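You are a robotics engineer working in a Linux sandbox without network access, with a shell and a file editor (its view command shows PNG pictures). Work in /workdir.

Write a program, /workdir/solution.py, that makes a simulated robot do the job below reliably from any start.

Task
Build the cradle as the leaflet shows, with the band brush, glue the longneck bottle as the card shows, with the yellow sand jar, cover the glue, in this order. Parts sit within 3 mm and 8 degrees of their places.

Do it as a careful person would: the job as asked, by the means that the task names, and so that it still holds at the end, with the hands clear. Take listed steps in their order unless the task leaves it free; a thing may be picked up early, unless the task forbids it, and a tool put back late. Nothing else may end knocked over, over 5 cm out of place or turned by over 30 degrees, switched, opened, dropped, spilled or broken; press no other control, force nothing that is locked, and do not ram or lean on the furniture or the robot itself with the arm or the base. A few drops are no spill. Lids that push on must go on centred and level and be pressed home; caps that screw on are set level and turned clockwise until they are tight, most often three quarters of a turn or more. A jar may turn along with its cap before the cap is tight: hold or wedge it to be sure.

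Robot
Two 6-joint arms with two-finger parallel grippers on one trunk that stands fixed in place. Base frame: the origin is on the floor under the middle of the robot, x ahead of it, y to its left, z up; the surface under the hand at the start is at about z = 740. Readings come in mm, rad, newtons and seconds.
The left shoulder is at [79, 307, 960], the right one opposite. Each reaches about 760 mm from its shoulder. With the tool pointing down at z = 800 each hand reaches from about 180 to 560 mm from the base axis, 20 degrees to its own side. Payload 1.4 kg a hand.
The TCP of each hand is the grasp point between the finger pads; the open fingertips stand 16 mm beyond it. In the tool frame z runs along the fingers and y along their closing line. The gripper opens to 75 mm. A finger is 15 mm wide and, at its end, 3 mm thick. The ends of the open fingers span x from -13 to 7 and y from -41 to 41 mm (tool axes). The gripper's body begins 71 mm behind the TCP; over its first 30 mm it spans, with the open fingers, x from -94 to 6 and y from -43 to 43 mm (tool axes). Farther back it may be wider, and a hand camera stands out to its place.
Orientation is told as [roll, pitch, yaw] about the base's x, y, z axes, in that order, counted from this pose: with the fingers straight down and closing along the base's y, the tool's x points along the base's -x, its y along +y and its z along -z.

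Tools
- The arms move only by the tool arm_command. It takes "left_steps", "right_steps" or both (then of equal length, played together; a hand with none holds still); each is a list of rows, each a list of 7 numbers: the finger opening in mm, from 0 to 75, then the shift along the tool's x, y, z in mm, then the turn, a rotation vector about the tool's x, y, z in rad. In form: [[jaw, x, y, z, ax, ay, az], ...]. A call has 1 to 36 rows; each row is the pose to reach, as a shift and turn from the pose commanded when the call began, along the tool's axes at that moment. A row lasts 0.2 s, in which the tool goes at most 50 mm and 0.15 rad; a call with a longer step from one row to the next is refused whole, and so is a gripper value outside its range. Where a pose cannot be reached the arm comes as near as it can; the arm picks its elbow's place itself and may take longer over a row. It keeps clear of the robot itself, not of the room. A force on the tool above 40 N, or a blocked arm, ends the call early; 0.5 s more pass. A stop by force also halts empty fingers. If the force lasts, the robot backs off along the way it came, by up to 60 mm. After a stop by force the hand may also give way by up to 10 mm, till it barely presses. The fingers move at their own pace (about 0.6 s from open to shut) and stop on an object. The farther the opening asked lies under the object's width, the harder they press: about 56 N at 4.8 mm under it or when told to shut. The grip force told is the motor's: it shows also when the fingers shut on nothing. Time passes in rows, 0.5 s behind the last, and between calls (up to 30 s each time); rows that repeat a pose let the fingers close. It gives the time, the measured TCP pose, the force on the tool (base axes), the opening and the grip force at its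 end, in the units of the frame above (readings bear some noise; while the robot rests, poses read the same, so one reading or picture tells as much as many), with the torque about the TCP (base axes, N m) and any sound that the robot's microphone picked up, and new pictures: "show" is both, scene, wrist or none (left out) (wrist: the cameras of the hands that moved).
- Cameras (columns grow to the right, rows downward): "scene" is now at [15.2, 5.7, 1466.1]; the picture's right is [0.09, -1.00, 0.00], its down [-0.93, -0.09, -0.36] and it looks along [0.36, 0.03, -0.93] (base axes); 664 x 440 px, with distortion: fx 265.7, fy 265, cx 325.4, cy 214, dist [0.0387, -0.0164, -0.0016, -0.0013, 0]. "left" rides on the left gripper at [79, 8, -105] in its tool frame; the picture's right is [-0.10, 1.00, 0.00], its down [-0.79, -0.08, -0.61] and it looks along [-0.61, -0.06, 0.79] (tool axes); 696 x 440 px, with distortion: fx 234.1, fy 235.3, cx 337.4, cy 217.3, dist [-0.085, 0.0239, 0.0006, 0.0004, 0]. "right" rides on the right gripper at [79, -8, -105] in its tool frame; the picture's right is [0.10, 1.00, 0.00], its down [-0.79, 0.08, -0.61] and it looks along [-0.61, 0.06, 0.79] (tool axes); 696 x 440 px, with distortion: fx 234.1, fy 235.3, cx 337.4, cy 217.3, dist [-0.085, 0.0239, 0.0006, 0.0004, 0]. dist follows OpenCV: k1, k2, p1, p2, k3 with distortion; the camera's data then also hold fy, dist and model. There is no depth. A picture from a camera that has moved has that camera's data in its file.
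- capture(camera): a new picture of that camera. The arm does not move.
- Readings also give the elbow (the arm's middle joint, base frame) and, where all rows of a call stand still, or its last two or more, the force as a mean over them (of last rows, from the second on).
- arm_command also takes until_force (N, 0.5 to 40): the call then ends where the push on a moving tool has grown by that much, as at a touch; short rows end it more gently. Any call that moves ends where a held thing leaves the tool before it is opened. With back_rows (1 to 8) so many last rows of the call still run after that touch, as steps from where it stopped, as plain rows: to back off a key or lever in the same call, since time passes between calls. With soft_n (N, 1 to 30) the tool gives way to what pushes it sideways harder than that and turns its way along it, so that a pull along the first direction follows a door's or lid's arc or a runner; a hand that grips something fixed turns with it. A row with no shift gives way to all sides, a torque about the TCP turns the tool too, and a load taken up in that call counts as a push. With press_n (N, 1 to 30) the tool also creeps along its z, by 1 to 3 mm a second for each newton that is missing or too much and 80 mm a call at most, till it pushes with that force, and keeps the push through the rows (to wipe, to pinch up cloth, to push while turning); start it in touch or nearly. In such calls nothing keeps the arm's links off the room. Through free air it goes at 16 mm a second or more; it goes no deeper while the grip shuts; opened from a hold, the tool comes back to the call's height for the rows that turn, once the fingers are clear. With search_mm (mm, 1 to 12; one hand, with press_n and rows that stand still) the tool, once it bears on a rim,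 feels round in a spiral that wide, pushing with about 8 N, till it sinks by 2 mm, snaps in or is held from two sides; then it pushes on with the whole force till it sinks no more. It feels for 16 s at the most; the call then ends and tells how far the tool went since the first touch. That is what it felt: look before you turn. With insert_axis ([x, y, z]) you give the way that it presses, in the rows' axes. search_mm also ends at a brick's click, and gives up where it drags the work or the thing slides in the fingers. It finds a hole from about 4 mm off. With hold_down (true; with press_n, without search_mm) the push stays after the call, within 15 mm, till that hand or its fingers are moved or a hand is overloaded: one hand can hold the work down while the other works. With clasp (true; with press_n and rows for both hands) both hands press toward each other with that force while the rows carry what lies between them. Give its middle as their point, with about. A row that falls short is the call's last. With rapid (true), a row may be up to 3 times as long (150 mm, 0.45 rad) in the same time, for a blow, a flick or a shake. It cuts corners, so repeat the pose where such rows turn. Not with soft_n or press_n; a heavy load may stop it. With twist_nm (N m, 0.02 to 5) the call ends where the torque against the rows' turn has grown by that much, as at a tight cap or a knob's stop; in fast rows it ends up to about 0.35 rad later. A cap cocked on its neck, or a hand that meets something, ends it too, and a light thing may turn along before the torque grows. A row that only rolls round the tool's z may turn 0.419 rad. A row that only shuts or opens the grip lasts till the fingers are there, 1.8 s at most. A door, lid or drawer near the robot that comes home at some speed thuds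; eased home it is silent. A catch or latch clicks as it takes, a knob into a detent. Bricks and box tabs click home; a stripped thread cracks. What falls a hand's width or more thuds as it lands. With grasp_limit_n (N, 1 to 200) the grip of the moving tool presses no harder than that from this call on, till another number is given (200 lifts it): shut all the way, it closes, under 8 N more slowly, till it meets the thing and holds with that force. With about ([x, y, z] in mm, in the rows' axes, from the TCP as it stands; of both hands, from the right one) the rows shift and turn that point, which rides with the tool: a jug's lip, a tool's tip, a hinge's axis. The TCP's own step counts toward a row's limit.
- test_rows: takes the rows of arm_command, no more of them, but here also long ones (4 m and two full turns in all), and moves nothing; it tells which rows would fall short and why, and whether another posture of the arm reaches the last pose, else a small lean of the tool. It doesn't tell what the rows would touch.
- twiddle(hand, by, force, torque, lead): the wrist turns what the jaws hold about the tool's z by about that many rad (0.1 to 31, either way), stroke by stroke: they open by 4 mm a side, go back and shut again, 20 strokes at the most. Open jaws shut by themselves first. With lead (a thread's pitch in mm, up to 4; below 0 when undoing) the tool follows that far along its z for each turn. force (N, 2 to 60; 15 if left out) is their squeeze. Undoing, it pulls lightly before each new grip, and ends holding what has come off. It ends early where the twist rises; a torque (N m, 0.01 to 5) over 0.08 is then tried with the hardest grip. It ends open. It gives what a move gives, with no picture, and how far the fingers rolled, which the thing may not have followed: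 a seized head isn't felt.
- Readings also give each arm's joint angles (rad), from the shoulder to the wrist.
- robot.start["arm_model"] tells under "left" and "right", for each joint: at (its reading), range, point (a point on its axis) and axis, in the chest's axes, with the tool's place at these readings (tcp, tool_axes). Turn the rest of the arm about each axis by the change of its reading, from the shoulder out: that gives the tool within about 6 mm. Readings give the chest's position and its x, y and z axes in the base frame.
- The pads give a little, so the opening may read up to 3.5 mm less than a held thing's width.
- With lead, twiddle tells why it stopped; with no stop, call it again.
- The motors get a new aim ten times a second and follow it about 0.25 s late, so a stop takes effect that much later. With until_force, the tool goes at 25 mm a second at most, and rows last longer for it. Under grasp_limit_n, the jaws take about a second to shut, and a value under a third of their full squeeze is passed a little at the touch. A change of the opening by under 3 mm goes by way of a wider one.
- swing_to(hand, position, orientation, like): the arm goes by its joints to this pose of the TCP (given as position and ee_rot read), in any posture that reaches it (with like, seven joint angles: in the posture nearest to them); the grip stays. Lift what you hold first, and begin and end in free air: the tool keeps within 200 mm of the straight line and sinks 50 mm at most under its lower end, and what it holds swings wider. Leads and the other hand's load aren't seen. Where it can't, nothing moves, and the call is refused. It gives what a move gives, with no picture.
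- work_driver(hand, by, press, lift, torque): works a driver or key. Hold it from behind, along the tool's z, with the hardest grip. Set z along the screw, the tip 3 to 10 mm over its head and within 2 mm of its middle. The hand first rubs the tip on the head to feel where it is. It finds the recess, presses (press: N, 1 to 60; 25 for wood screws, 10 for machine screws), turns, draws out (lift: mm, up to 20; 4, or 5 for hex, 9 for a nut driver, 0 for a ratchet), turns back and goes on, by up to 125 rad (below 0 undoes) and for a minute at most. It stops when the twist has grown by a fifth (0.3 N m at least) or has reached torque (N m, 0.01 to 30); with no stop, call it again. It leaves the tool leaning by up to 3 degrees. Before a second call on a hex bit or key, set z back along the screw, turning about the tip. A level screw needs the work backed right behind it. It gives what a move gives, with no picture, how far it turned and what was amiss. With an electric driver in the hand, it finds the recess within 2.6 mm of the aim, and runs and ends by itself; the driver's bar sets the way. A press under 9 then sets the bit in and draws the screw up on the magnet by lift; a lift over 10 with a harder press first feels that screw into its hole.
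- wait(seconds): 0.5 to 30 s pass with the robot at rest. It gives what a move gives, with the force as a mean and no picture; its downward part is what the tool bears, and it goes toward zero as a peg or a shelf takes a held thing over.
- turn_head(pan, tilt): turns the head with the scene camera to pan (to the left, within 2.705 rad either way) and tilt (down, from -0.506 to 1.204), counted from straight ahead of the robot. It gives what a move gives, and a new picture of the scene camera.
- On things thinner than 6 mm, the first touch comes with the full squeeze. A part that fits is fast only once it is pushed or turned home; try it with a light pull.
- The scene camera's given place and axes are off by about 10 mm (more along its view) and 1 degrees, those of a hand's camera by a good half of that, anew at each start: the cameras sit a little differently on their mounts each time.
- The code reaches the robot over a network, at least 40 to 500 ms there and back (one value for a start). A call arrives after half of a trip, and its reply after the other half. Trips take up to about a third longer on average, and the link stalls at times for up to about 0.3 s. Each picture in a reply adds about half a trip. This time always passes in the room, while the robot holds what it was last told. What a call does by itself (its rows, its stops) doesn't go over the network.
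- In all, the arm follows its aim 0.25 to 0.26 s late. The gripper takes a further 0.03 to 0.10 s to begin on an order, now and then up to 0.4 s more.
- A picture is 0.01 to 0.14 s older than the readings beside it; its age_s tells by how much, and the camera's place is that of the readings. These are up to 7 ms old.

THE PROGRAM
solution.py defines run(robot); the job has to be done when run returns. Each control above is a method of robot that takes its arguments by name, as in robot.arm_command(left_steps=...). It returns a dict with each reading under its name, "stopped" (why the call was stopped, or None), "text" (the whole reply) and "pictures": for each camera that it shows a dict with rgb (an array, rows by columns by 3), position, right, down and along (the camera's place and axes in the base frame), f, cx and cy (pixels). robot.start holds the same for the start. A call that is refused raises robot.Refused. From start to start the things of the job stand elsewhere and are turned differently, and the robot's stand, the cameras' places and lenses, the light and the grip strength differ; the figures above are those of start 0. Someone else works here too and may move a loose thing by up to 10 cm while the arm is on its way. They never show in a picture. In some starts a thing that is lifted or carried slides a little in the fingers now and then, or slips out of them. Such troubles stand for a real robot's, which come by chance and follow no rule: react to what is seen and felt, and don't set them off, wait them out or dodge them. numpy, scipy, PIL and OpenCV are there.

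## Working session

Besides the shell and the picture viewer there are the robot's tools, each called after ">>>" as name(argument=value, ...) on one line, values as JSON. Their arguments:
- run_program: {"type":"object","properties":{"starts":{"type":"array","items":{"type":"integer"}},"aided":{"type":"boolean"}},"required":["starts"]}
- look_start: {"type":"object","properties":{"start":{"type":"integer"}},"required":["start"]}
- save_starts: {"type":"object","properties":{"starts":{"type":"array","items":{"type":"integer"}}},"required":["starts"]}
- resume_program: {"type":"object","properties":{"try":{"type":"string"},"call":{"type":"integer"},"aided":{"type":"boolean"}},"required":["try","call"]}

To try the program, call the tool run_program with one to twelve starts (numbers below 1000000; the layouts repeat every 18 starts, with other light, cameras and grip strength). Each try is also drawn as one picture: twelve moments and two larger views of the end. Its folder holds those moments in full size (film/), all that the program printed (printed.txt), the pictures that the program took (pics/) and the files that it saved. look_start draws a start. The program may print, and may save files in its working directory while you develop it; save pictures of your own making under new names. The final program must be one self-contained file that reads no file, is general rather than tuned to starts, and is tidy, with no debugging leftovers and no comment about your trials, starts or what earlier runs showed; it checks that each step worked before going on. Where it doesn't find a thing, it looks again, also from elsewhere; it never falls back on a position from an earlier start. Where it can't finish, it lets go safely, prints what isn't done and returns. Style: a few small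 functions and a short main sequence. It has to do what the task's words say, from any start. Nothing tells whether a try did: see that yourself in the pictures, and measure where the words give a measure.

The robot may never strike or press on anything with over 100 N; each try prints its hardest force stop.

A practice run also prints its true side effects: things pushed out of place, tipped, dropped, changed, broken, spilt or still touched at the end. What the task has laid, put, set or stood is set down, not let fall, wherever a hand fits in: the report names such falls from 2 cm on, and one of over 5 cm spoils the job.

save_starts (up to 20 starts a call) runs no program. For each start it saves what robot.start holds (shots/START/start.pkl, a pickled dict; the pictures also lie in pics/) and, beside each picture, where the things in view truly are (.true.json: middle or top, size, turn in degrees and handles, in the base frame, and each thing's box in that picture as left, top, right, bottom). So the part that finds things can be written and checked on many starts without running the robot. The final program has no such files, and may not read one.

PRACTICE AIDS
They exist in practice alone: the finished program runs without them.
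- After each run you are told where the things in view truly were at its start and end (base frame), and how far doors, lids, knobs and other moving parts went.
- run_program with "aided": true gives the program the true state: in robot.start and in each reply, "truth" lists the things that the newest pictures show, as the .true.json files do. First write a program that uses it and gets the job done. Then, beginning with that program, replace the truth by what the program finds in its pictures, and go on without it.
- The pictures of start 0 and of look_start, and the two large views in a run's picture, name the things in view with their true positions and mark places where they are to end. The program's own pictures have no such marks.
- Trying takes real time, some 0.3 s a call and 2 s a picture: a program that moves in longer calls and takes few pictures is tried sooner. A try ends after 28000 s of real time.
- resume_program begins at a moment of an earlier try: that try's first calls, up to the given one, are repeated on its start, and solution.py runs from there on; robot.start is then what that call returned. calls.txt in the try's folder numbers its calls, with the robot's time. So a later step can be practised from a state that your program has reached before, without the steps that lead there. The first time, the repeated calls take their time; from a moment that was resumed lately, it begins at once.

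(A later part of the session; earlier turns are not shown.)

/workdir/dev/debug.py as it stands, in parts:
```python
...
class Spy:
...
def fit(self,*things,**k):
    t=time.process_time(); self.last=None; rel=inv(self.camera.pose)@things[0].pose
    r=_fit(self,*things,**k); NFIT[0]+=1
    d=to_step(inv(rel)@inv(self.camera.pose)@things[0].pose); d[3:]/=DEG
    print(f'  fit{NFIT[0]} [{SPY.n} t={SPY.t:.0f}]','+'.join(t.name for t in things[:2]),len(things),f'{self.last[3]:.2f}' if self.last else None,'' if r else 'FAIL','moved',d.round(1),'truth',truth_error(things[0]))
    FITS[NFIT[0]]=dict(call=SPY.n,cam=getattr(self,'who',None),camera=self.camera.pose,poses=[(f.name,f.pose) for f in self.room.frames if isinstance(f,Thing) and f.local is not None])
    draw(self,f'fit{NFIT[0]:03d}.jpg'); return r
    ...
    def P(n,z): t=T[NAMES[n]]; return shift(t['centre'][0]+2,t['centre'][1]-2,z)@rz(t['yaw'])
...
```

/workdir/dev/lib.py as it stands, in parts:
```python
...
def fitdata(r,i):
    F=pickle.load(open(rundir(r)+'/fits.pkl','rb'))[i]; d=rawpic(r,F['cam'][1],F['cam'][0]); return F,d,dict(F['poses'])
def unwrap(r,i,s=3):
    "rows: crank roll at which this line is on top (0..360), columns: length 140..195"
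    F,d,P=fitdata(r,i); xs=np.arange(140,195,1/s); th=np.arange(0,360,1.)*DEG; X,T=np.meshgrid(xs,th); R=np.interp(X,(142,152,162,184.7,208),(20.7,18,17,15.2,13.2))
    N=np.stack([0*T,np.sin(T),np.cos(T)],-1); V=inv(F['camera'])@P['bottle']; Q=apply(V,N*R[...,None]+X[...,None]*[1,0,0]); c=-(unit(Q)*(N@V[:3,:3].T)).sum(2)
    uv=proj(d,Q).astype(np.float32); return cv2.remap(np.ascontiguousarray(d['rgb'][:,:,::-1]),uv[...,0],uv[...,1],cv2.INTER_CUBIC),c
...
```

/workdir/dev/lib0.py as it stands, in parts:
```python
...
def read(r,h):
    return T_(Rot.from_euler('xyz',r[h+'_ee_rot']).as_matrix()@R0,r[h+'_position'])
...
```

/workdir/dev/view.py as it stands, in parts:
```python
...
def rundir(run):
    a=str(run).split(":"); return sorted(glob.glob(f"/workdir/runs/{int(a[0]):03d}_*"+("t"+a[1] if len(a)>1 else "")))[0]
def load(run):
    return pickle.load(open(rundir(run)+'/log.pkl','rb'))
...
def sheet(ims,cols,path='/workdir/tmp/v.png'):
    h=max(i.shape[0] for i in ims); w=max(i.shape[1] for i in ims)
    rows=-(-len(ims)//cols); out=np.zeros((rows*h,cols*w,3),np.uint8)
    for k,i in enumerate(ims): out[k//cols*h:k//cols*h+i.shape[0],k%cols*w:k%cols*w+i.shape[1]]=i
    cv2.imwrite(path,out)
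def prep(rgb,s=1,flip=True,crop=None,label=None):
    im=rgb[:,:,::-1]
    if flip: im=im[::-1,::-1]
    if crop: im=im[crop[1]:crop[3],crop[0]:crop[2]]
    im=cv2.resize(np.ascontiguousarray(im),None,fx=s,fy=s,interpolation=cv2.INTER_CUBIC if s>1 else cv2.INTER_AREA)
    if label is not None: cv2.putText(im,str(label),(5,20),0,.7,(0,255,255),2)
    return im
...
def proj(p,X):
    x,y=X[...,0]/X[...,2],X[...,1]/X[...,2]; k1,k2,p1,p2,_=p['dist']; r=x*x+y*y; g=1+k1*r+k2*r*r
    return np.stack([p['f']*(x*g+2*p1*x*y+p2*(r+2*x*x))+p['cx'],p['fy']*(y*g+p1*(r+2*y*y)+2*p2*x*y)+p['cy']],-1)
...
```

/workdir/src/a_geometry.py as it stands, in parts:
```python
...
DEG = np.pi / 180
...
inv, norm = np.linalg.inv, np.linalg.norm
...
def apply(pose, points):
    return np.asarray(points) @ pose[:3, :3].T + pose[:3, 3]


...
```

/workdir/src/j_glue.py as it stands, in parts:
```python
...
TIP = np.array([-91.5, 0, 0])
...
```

```bash
cd /workdir; grep 'stroke' runs/027_start23/out.txt; cat > tmp/t.py <<'E'
exec(open('dev/lib.py').read())
import re
txt=open(rundir(27)+'/out.txt').read()
ims=[]; U=[]; C=[]
for n,i in re.findall(r'LOOK (\w+)\n *fit(\d+) ',txt):
    i=int(i); F,d,P=fitdata(27,i); V=inv(F['camera']); c=proj(d,apply(V@P['bottle'],(168,0,0))); x,y=np.int32([695-c[0],439-c[1]])
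    im=prep(np.pad(d['rgb'],((40,0),(0,0),(0,0))),4,True,(x-40,y-60,x+40,y+25),n); im=np.clip(im*1.3,0,255).astype('uint8')
    t=apply(inv(P['bottle'])@P['brush'],TIP)
    pts=[apply(P['brush'],TIP)]+[apply(P['bottle'],(a,0,0))+(0,0,r) for a,r in ((152,18.2),(184.7,15.2))]
    for q in proj(d,apply(V,pts)): cv2.circle(im,(int((695-q[0]-x+40.5)*4),int((439-q[1]-y+60.5)*4)),2,(0,0,255),-1)
    ims.append(im)
    if n=='contact': C.append((t[0],np.arctan2(t[1],t[2])/DEG%360)); print(np.round(C[-1],1),norm(t[1:]))
    if n=='after':
        u,c=unwrap(27,i); u=cv2.resize(np.roll(np.clip(u*1.6*(c>.1)[...,None],0,255).astype('uint8'),100,0)[:210],None,fx=2,fy=1.8)
        for a,T in C: cv2.circle(u,(int((a-140)*6),int((T+100)%360*1.8)),2,(0,0,255),-1)
        U.append(u)
sheet(ims[:10]+U,5)
E
python3 tmp/t.py
```

```text
   stroke 0 [ 2.5 -0.1  2. ] [-1.5  0.1  0. ]
   stroke 1 [-1.4 -0.7  1.8] [0.8 0.4 0. ]
   stroke 0 [ 2.3 -1.   2.2] [-2.9  0.7  0. ]
   stroke 1 [ 2.  -0.8  0.8] [-0.4  0.9  0. ]
   stroke 0 [0.6 0.1 3.1] [-3.2  0.6  0. ]
   stroke 1 [-2.4 -2.7  1.1] [1.1 2.5 0. ]
[165.1  61.1] 18.472333568913772
[172.6  56.5] 17.839236448983062
[170.3   9.2] 18.410110334120503
[170.5   8.9] 18.414228366447272
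[162.2 320.4] 19.480060837028624
[171.4 306.8] 18.474694914632124
```

View /workdir/tmp/v.png

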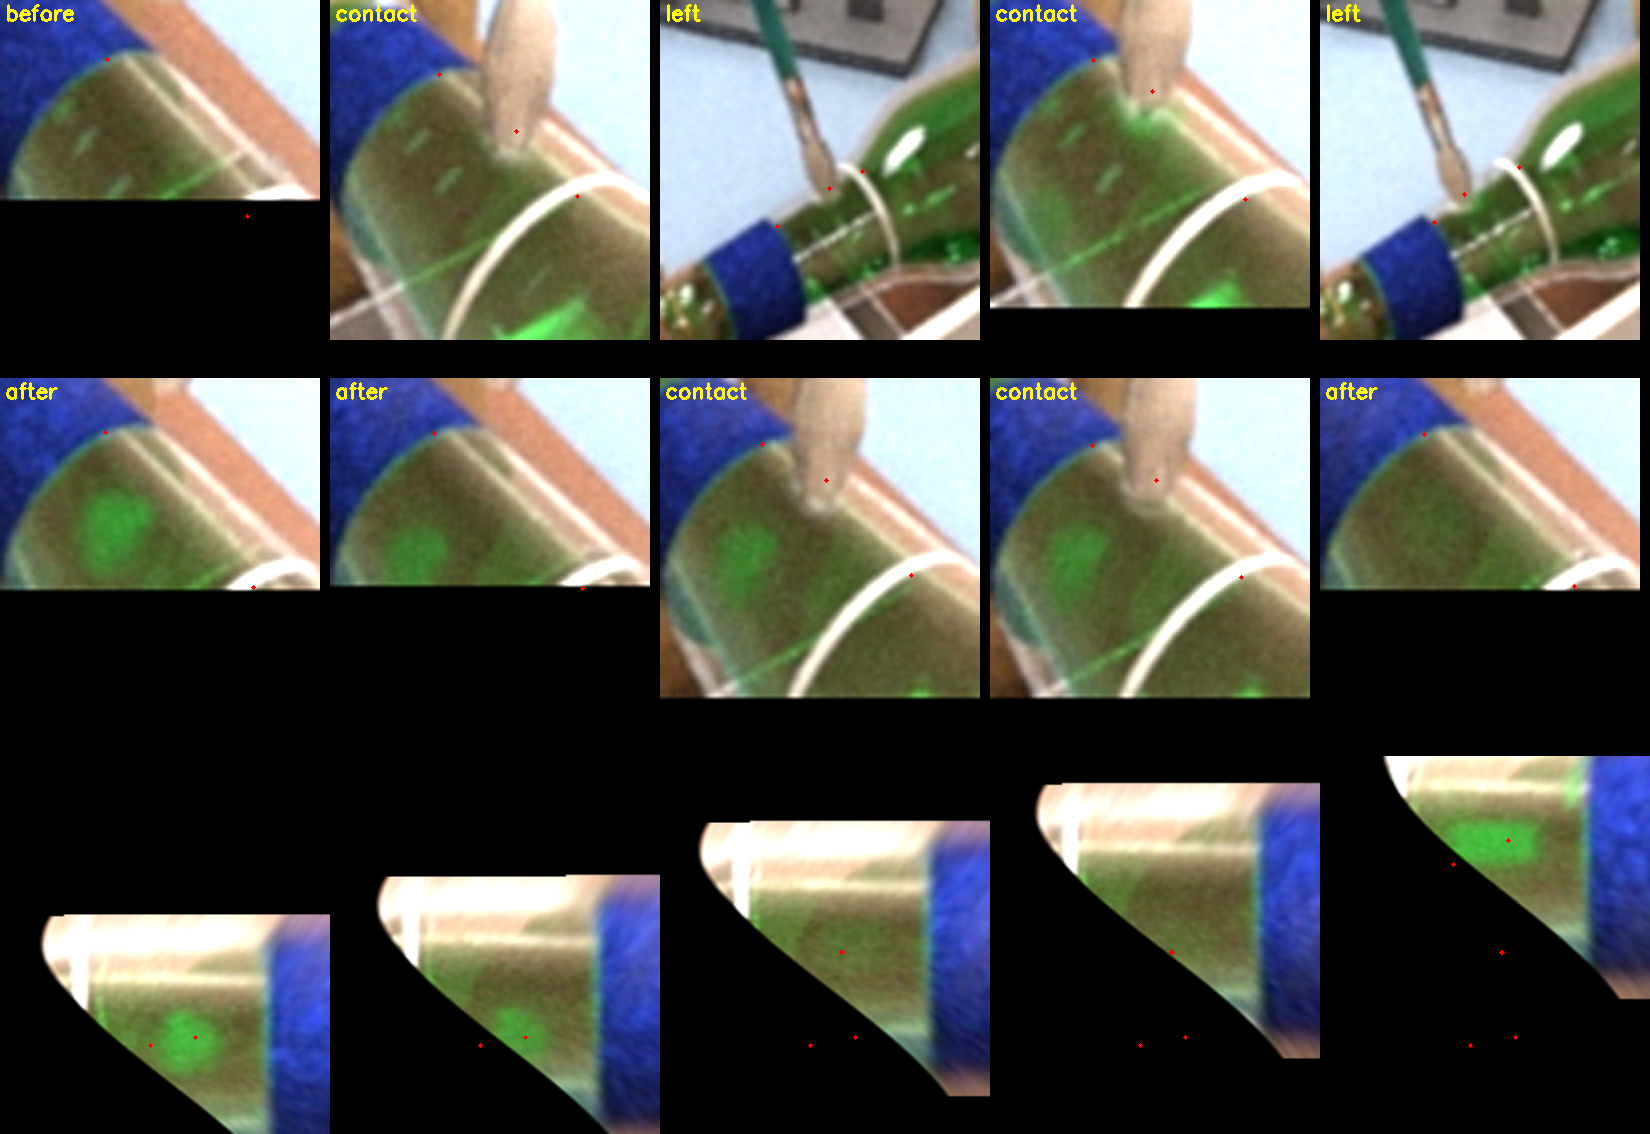

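```bash
cd /workdir
cat > tmp/t.py <<'E'
exec(open('dev/lib.py').read())
for x in load(26):
    if x['n']<10 or 'put_back' in x.get('caller',[]):
        t=[t for t in x.get('truth',[]) if 'sand jar' in t['name']]
        print(x['n'],x.get('caller',[''])[-3:],x.get('tool',np.eye(4))[:3,3],x['right_gripper_width'],[(a['centre'],a['tilt']) for a in t])
E
python3 tmp/t.py; grep 'fit.*sand jar' runs/026_start23/out.txt | sed -n '1,7p;$p'
```

```text
0 [''] [0. 0. 0.] 19.6 [([387.0, -175.0, 779.0], 0)]
1 ['grasp', 'travel', 'follow'] [ 397.8 -208.2  873.5] 75.0 [([387.0, -175.0, 779.0], 0)]
2 ['look', 'look', 'rest'] [ 395.5 -207.8  874.8] 75.0 [([387.0, -175.0, 779.0], 0)]
3 ['grasp', 'travel', 'follow'] [ 395.3 -206.7  830.2] 61.9 [([387.0, -175.0, 779.0], 0)]
4 ['look', 'look', 'rest'] [ 395.  -206.7  829.6] 61.9 [([387.0, -175.0, 779.0], 0)]
5 ['grasp', 'slide', 'follow'] [ 388.5 -179.5  797.1] 61.9 [([387.0, -175.0, 779.0], 0)]
6 ['look', 'look', 'rest'] [ 388.8 -179.5  797. ] 61.9 [([387.0, -175.0, 779.0], 0)]
7 ['grasp', 'grip', 'rest'] [ 388.5 -178.7  796.1] 42.8 [([387.0, -175.0, 779.0], 0)]
8 ['pick', 'slide', 'follow'] [ 387.8 -178.9  857. ] 42.8 [([386.0, -175.0, 840.0], 1)]
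9 ['pour_sand', 'travel', 'follow'] [438.7  38.8 920.4] 42.9 [([442.0, 38.0, 904.0], 24)]
225 ['put_back', 'travel', 'follow'] [ 387.4 -175.8  837.8] 42.4 [([385.0, -173.0, 820.0], 1)]
226 ['look', 'look', 'rest'] [ 388.  -175.4  838.6] 42.4 [([386.0, -172.0, 821.0], 1)]
227 ['put_back', 'slide', 'follow'] [ 388.4 -176.1  807.9] 42.4 [([387.0, -173.0, 790.0], 1)]
228 ['put_back', 'trim', 'follow'] [ 389.  -176.1  807.8] 42.4 [([387.0, -173.0, 790.0], 1)]
229 ['put_back', 'trim', 'follow'] [ 389.3 -176.1  807.7] 42.4 [([388.0, -173.0, 790.0], 1)]
230 ['put_back', 'trim', 'follow'] [ 389.3 -176.1  807.7] 42.4 [([388.0, -173.0, 790.0], 1)]
231 ['put_back', 'slide', 'follow'] [ 390.5 -176.3  797.9] 42.4 [([389.0, -173.0, 780.0], 1)]
232 ['release', 'let_go', 'follow'] [ 389.2 -169.   809.6] 42.4 [([388.0, -164.0, 792.0], 5)]
233 ['put_back', 'release', 'let_go'] [ 389.4 -167.9  811.4] 55.4 [([390.0, -163.0, 779.0], 0)]
234 ['let_go', 'slide', 'follow'] [ 396.7 -198.6  841.7] 55.4 [([389.0, -164.0, 779.0], 0)]
  fit1 [2 t=1565] sand jar 1 0.90  moved [-0.7  1.1  0.2 -0.  -0.   0. ] truth [-1.   2.4 -0. ]
  fit2 [2 t=1565] sand jar 1 0.92  moved [-0.  -0.   0.2 -0.  -0.   0. ] truth [-1.   2.5 -0. ]
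  fit3 [4 t=1568] sand jar 1 0.86  moved [-1.  -0.1  0.2 -0.  -0.   0.1] truth [-0.9  3.  -0. ]
  fit4 [6 t=1572] sand jar 1 0.95  moved [-0.9 -0.8  0.7  0.  -0.1  0.1] truth [-1.1  3.5 -0.1]
  fit10 [17 t=1591] sand jar 1 0.96  moved [-0.1  0.2 -0.6  0.8  0.4 -0.4] truth [-4.   1.9 -0.6]
  fit14 [33 t=1626] sand jar 1 0.96  moved [ 0.2  0.1 -0.1  0.1 -0.1  0. ] truth [-3.9  1.4 -0.1]
  fit18 [51 t=1663] sand jar 1 0.94  moved [ 0.2  0.  -0.1  0.  -0.1  0.1] truth [-3.6  1.4 -0.1]
  fit72 [226 t=2092] sand jar 1 0.96  moved [ 0.1  0.   0.3 -0.1  0.  -0. ] truth [-2.3  2.7 -0.2]
```

```bash
cd /workdir && ls && ls src dev runs && wc -l src/* dev/*.py && cat dev/build.sh
```

```text
dev
pics
runs
shots
solution.py
src
start0
tmp
dev:
build.sh
calib.py
debug.py
e1.py
e10.py
e11.py
e2.py
e3.py
e4.py
e5.py
e6.py
e7.py
e7lib.py
e8.py
e9.py
fake.py
fake_more.py
fits.py
lib.py
lib0.py
s1.py
slips.py
sub.py
tail.sh
track.py
view.py

runs:
002_start1
003_start1
004_start1
005_start1
006_start1
006_start19
006_start37
007_start2
007_start22
007_start27
007_start3
007_start35
007_start43
008_start23
008_start41
008_start5
008_start59
009_start23
009_start5
010_start23
010_start41
010_start5
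011_start1
011_start23
011_start5
012_start23
013_start17
013_start19
013_start23
013_start5
013_start6
014_start23
015_start23
016_start23
017_start23
018_start23
019_start23
020_start23
021_start23
022_start23
023_start23
024_start23
025_start23
026_start23
027_start23

src:
a_geometry.py
b_shapes.py
c_vision.py
d_arm.py
e_plan.py
f_bench.py
g_handle.py
i_build.py
j_glue.py
   161 src/a_geometry.py
    50 src/b_shapes.py
   249 src/c_vision.py
   231 src/d_arm.py
   142 src/e_plan.py
    63 src/f_bench.py
   168 src/g_handle.py
   153 src/i_build.py
   229 src/j_glue.py
    80 dev/calib.py
    77 dev/debug.py
    19 dev/e1.py
    18 dev/e10.py
    25 dev/e11.py
    18 dev/e2.py
    38 dev/e3.py
    43 dev/e4.py
    11 dev/e5.py
    37 dev/e6.py
    63 dev/e7.py
    34 dev/e7lib.py
     8 dev/e8.py
    19 dev/e9.py
    48 dev/fake.py
    12 dev/fake_more.py
     5 dev/fits.py
    24 dev/lib.py
    78 dev/lib0.py
     7 dev/s1.py
    16 dev/slips.py
     4 dev/sub.py
     7 dev/track.py
    60 dev/view.py
  2197 total
#!/bin/bash
# build.sh            -> final program ; build.sh debug [experiment.py] -> with the harness
cd /workdir
if [ -z "$1" ]; then for f in src/*.py; do cat $f; echo; done | grep -v '# DEBUG' > solution.py
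else (for f in src/*.py; do cat $f; echo; done; cat dev/debug.py $2) > solution.py; fi
python3 -c "exec(open('solution.py').read())" && wc -l solution.py
```

```bash
cd /workdir && cat src/a_geometry.py src/b_shapes.py
```

```text
"""Builds the bottle cradle, glues the next band of the bottle and covers the glue with sand.

Every thing has a small solid model.  The models' edges are fitted to the pictures, and one Kalman
filter keeps the places of all things together with the errors of the arms and of the cameras.
Lengths are in mm; poses are 4 x 4 matrices in the base frame.
"""
import collections
import functools
import itertools

import cv2
import numpy as np
from scipy.spatial.transform import Rotation

cv2.setNumThreads(1)
TABLE = 740.0
DEG = np.pi / 180
RANDOM = np.random.default_rng(0)


class Trouble(Exception):
    """A step did not work."""


# ---------------------------------------------------------------- poses

def shift(x=0.0, y=0.0, z=0.0):
    return np.array([[1, 0, 0, x], [0, 1, 0, y], [0, 0, 1, z], [0, 0, 0, 1.0]])


def turn(axis, angle):
    pose, i, j = np.eye(4), (axis + 1) % 3, (axis + 2) % 3
    pose[i, i] = pose[j, j] = np.cos(angle)
    pose[j, i] = np.sin(angle)
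    pose[i, j] = -pose[j, i]
    return pose


def rx(degrees):
    return turn(0, degrees * DEG)


def ry(degrees):
    return turn(1, degrees * DEG)


def rz(degrees):
    return turn(2, degrees * DEG)


inv, norm = np.linalg.inv, np.linalg.norm


def from_step(step):
    """The pose for a shift and a rotation vector."""
    pose = shift(*step[:3])
    pose[:3, :3] = cv2.Rodrigues(np.array(step[3:], float))[0]
    return pose


def to_step(pose):
    return np.r_[pose[:3, 3], Rotation.from_matrix(pose[:3, :3]).as_rotvec()]


def apply(pose, points):
    return np.asarray(points) @ pose[:3, :3].T + pose[:3, 3]


def unit(vectors):
    return vectors / (norm(vectors, axis=-1, keepdims=True) + 1e-12)


def heading(vector):
    return np.arctan2(vector[1], vector[0]) / DEG


def wrapped(degrees):
    return (degrees + 180) % 360 - 180


# ---------------------------------------------------------------- solids

class Solid:
    """Edges (two ends and the normals of both faces), which of them are sharp, triangles that hide things,
    and boxes to keep clear of (middle, half size, and which two axes span a round section)."""

    def __init__(self, edges=(), sharp=(), triangles=(), boxes=()):
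        self.edges = np.reshape(edges, (-1, 4, 3))
        self.sharp = np.array(sharp, bool)
        self.triangles = np.reshape(triangles, (-1, 3, 3))
        self.boxes = np.reshape(boxes, (-1, 3, 3))

    def __add__(self, other):
        return Solid(np.r_[self.edges, other.edges], np.r_[self.sharp, other.sharp],
                     np.r_[self.triangles, other.triangles], np.r_[self.boxes, other.boxes])

    def points(self):
        """Some points all over its edges."""
        points = np.concatenate([np.linspace(a, b, int(norm(b - a) / 20) + 1, endpoint=False) for a, b in self.edges[:, :2]])
        return points[np.unique(np.round(points / 10), axis=0, return_index=True)[1]]

    def unmarked(self):
        return Solid(triangles=self.triangles, boxes=self.boxes)

    def see_through(self):
        return Solid(self.edges, self.sharp, boxes=self.boxes)

    def hollow(self, wall, floor):
        """The same with a floor and four walls in place of its one box, which stands on the origin."""
        x, y, z = self.boxes[0, 1] * (1, 1, 2)
        parts = [(-x, x, -y, y, 0, floor), (-x, wall - x, -y, y, 0, z), (x - wall, x, -y, y, 0, z),
                 (-x, x, -y, wall - y, 0, z), (-x, x, y - wall, y, 0, z)]
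        return Solid(self.edges, self.sharp, self.triangles, [block(*part).boxes for part in parts])


def loft(rings, crease=50, stride=1):
    """The solid through rings of corners that run anticlockwise about the way from ring to ring."""
    rings = np.array(rings, float)
    after = np.roll(rings, -1, 1)
    sides = unit(np.cross(after[1:] - rings[:-1], rings[1:] - after[:-1]))
    caps = unit(np.cross(rings, after).sum(1, keepdims=True)) * np.ones_like(rings)
    faces = np.r_[-caps[:1], sides, caps[-1:]]
    edges = np.r_[np.stack([rings, after, faces[:-1], faces[1:]], 2).reshape(-1, 4, 3),
                  np.stack([rings[:-1], rings[1:], sides, np.roll(sides, 1, 1)], 2).reshape(-1, 4, 3)]
    few = rings[:, ::stride]
    few = np.r_[few[:1, :1] * np.ones_like(few[:1]), few, few[-1:, :1] * np.ones_like(few[:1])]
    after = np.roll(few, -1, 1)
    triangles = np.r_[np.stack([few[:-1], after[:-1], after[1:]], 2)[1:], np.stack([few[:-1], after[1:], few[1:]], 2)[:-1]]
    low, high = rings.min((0, 1)), rings.max((0, 1))
    box = (low + high) / 2, (high - low) / 2, (abs(caps[0, 0]) < 0.5) * (stride > 1)
    return Solid(edges, (edges[:, 2] * edges[:, 3]).sum(1) < np.cos(crease * DEG), triangles, box)


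def lathe(profile, pose=np.eye(4), crease=50):
    """A turned solid from (height, radius) pairs."""
    angle = np.arange(36) * 10 * DEG
    rings = [np.c_[r * np.cos(angle), r * np.sin(angle), np.full(36, z)] for z, r in profile]
    return loft(apply(pose, rings), crease, stride=3)


def oblong(x0, x1, y0, y1, z):
    return [(x0, y0, z), (x1, y0, z), (x1, y1, z), (x0, y1, z)]


def block(x0, x1, y0, y1, z0, z1):
    return loft([oblong(x0, x1, y0, y1, z) for z in (z0, z1)])


def plate(half, thickness):
    """An upright plate across x from one half of its outline: (y, z) pairs from the foot to the top."""
    outline = [(0, 0)] + list(half) + [(-y, z) for y, z in half[::-1]]
    return loft([[(x, y, z) for y, z in outline] for x in (-thickness / 2, thickness / 2)])


def mark(corners):
    """A closed line on a face that looks up."""
    up = (0, 0, 1)
    return Solid([(a, b, up, up) for a, b in zip(corners, np.roll(corners, -1, 0))], [True] * len(corners))


# ---------------------------------------------------------------- the things of the job

ALONG_X = ry(90)
SLOTS = [(-136.6, 0, 9.6, 32.5), (-117.6, 0, 9.6, 70.6), (-24.6, 0, 9.6, 70.6),
         (42.1, 0, 63.2, 105.5), (42.1, 62.1, 74.7, 5.3), (89.1, 0, 9.6, 48.5)]
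BED = sum((mark(oblong(x - dx / 2, x + dx / 2, y - dy / 2, y + dy / 2, 0)) for x, y, dx, dy in SLOTS),
          block(-150, 150, -72, 72, -16, 0))
CHEEK = plate([(34.5, 0), (34.5, 10.8), (44.9, 10.8), (44.9, 39.1), (41.8, 41.7), (29.9, 41.7), (27.5, 37.5),
               (27.5, 26.6), (20.4, 26.6), (20.4, 32.3), (18.8, 35.6), (10, 28.8)], 8.7)
FORK = plate([(23.7, 0), (23.7, 11), (29.8, 11), (29.8, 65.4), (27.2, 69), (17.7, 69), (13.8, 55.9), (6.3, 48.4)], 8.7)
STOP = (plate([(15.5, 0), (15.5, 11), (23.7, 11), (23.7, 73.8), (13.9, 85.7)], 8.7)
        + lathe([(-6, 14.9), (6, 14.9)], shift(z=63.7) @ ALONG_X))
GUARD = plate([(37.1, 0), (37.1, 88.3), (29.2, 95.9)], 4.7)
ROLLER = lathe([(-41, 10), (-40, 11), (40, 11), (41, 10)], ALONG_X) + lathe([(-54.4, 2.5), (54.4, 2.5)], ALONG_X)
PAN = loft([[(26 * np.sign(np.cos(q)) + 5 * np.cos(q + a), 47 * np.sign(np.sin(q)) + 5 * np.sin(q + a), z)
             for q in np.arange(45, 360, 90) * DEG for a in np.arange(-45, 46, 30) * DEG] for z in (0, 22)]).hollow(1, 1)
BOTTLE = (lathe([(0, 27.5), (4, 30.2), (118, 30.2), (128, 27.8), (142, 20.7)], ALONG_X, 80)
          + lathe([(142, 20.7), (152, 18), (162, 17), (184.7, 15.2)], ALONG_X, 179)
          + lathe([(151, 18.4), (153, 18)], ALONG_X)
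          + lathe([(184.7, 15.1), (208, 13.2)], ALONG_X) + lathe([(208, 13.1), (227.5, 13.1)], ALONG_X))
CRANK = (lathe([(0, 7.5), (2, 9), (14.2, 9)], ALONG_X) + lathe([(14.2, 11.8), (40.7, 11.8)], ALONG_X)
         + block(40.7, 48.3, -8.9, 36, -7.1, 7.1) + lathe([(48.3, 6.8), (72.2, 6.8), (73.7, 5.3)], shift(y=27.2) @ ALONG_X))
BRUSH = (lathe([(-91.5, 2), (-88, 3.6), (-82, 4.7), (-77, 4.3), (-73.3, 3)], ALONG_X) + lathe([(-73.3, 2.9), (-51.5, 3.3)], ALONG_X)
         + lathe([(-51.5, 3.4), (-35, 3.8), (-10, 3.8), (20, 3.5), (70, 2.5), (91, 1.8)], ALONG_X))
GLUE_JAR = (lathe([(0, 30), (5, 32.4), (45, 32), (62, 33.4), (72, 33.4), (78, 30), (81, 24.3)], crease=80)
            + lathe([(81, 24.3), (93.6, 24.3)]))
SAND_JAR = lathe([(0, 21), (3, 22.8), (62, 22.8), (68, 21.5), (77.3, 21.5)], crease=70)


def tray(half_depth):
    return (block(-130, 130, -half_depth, half_depth, 0, 10.5).see_through().hollow(4.3, 6)
            + block(-130, 130, half_depth - 5.3, half_depth, 6, 42)
            + mark(oblong(-125.7, 125.7, 4.3 - half_depth, half_depth - 4.3, 10.5)))


# Sections of a finger: z, its back and front in x, its inner and outer face in y.
FINGER = np.array([(-60, -66, 8.9, 2.3, 23.4), (-49.5, -64.5, 5.9, 3.4, 23.1), (-12.2, -30.3, 5.7, 1, 7.6),
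                   (1.5, -18.2, 5.6, 0.2, 5.2), (15.4, -5.7, 5.4, 0.2, 2.8)])


def finger_rings(sections, opening, side):
    half = 0.504 * opening
    return np.array([[(back, half + inner, z), (front, half + inner, z), (front, half + outer, z),
                      (back, half + inner + 1.5, z)][::side] for z, back, front, inner, outer in sections]) * (1, side, 1)


def gripper(opening):
    return sum((loft(finger_rings(FINGER, opening, side), 179) for side in (1, -1)),
               block(-94, 8, -60, 60, -200, -58).unmarked())
```

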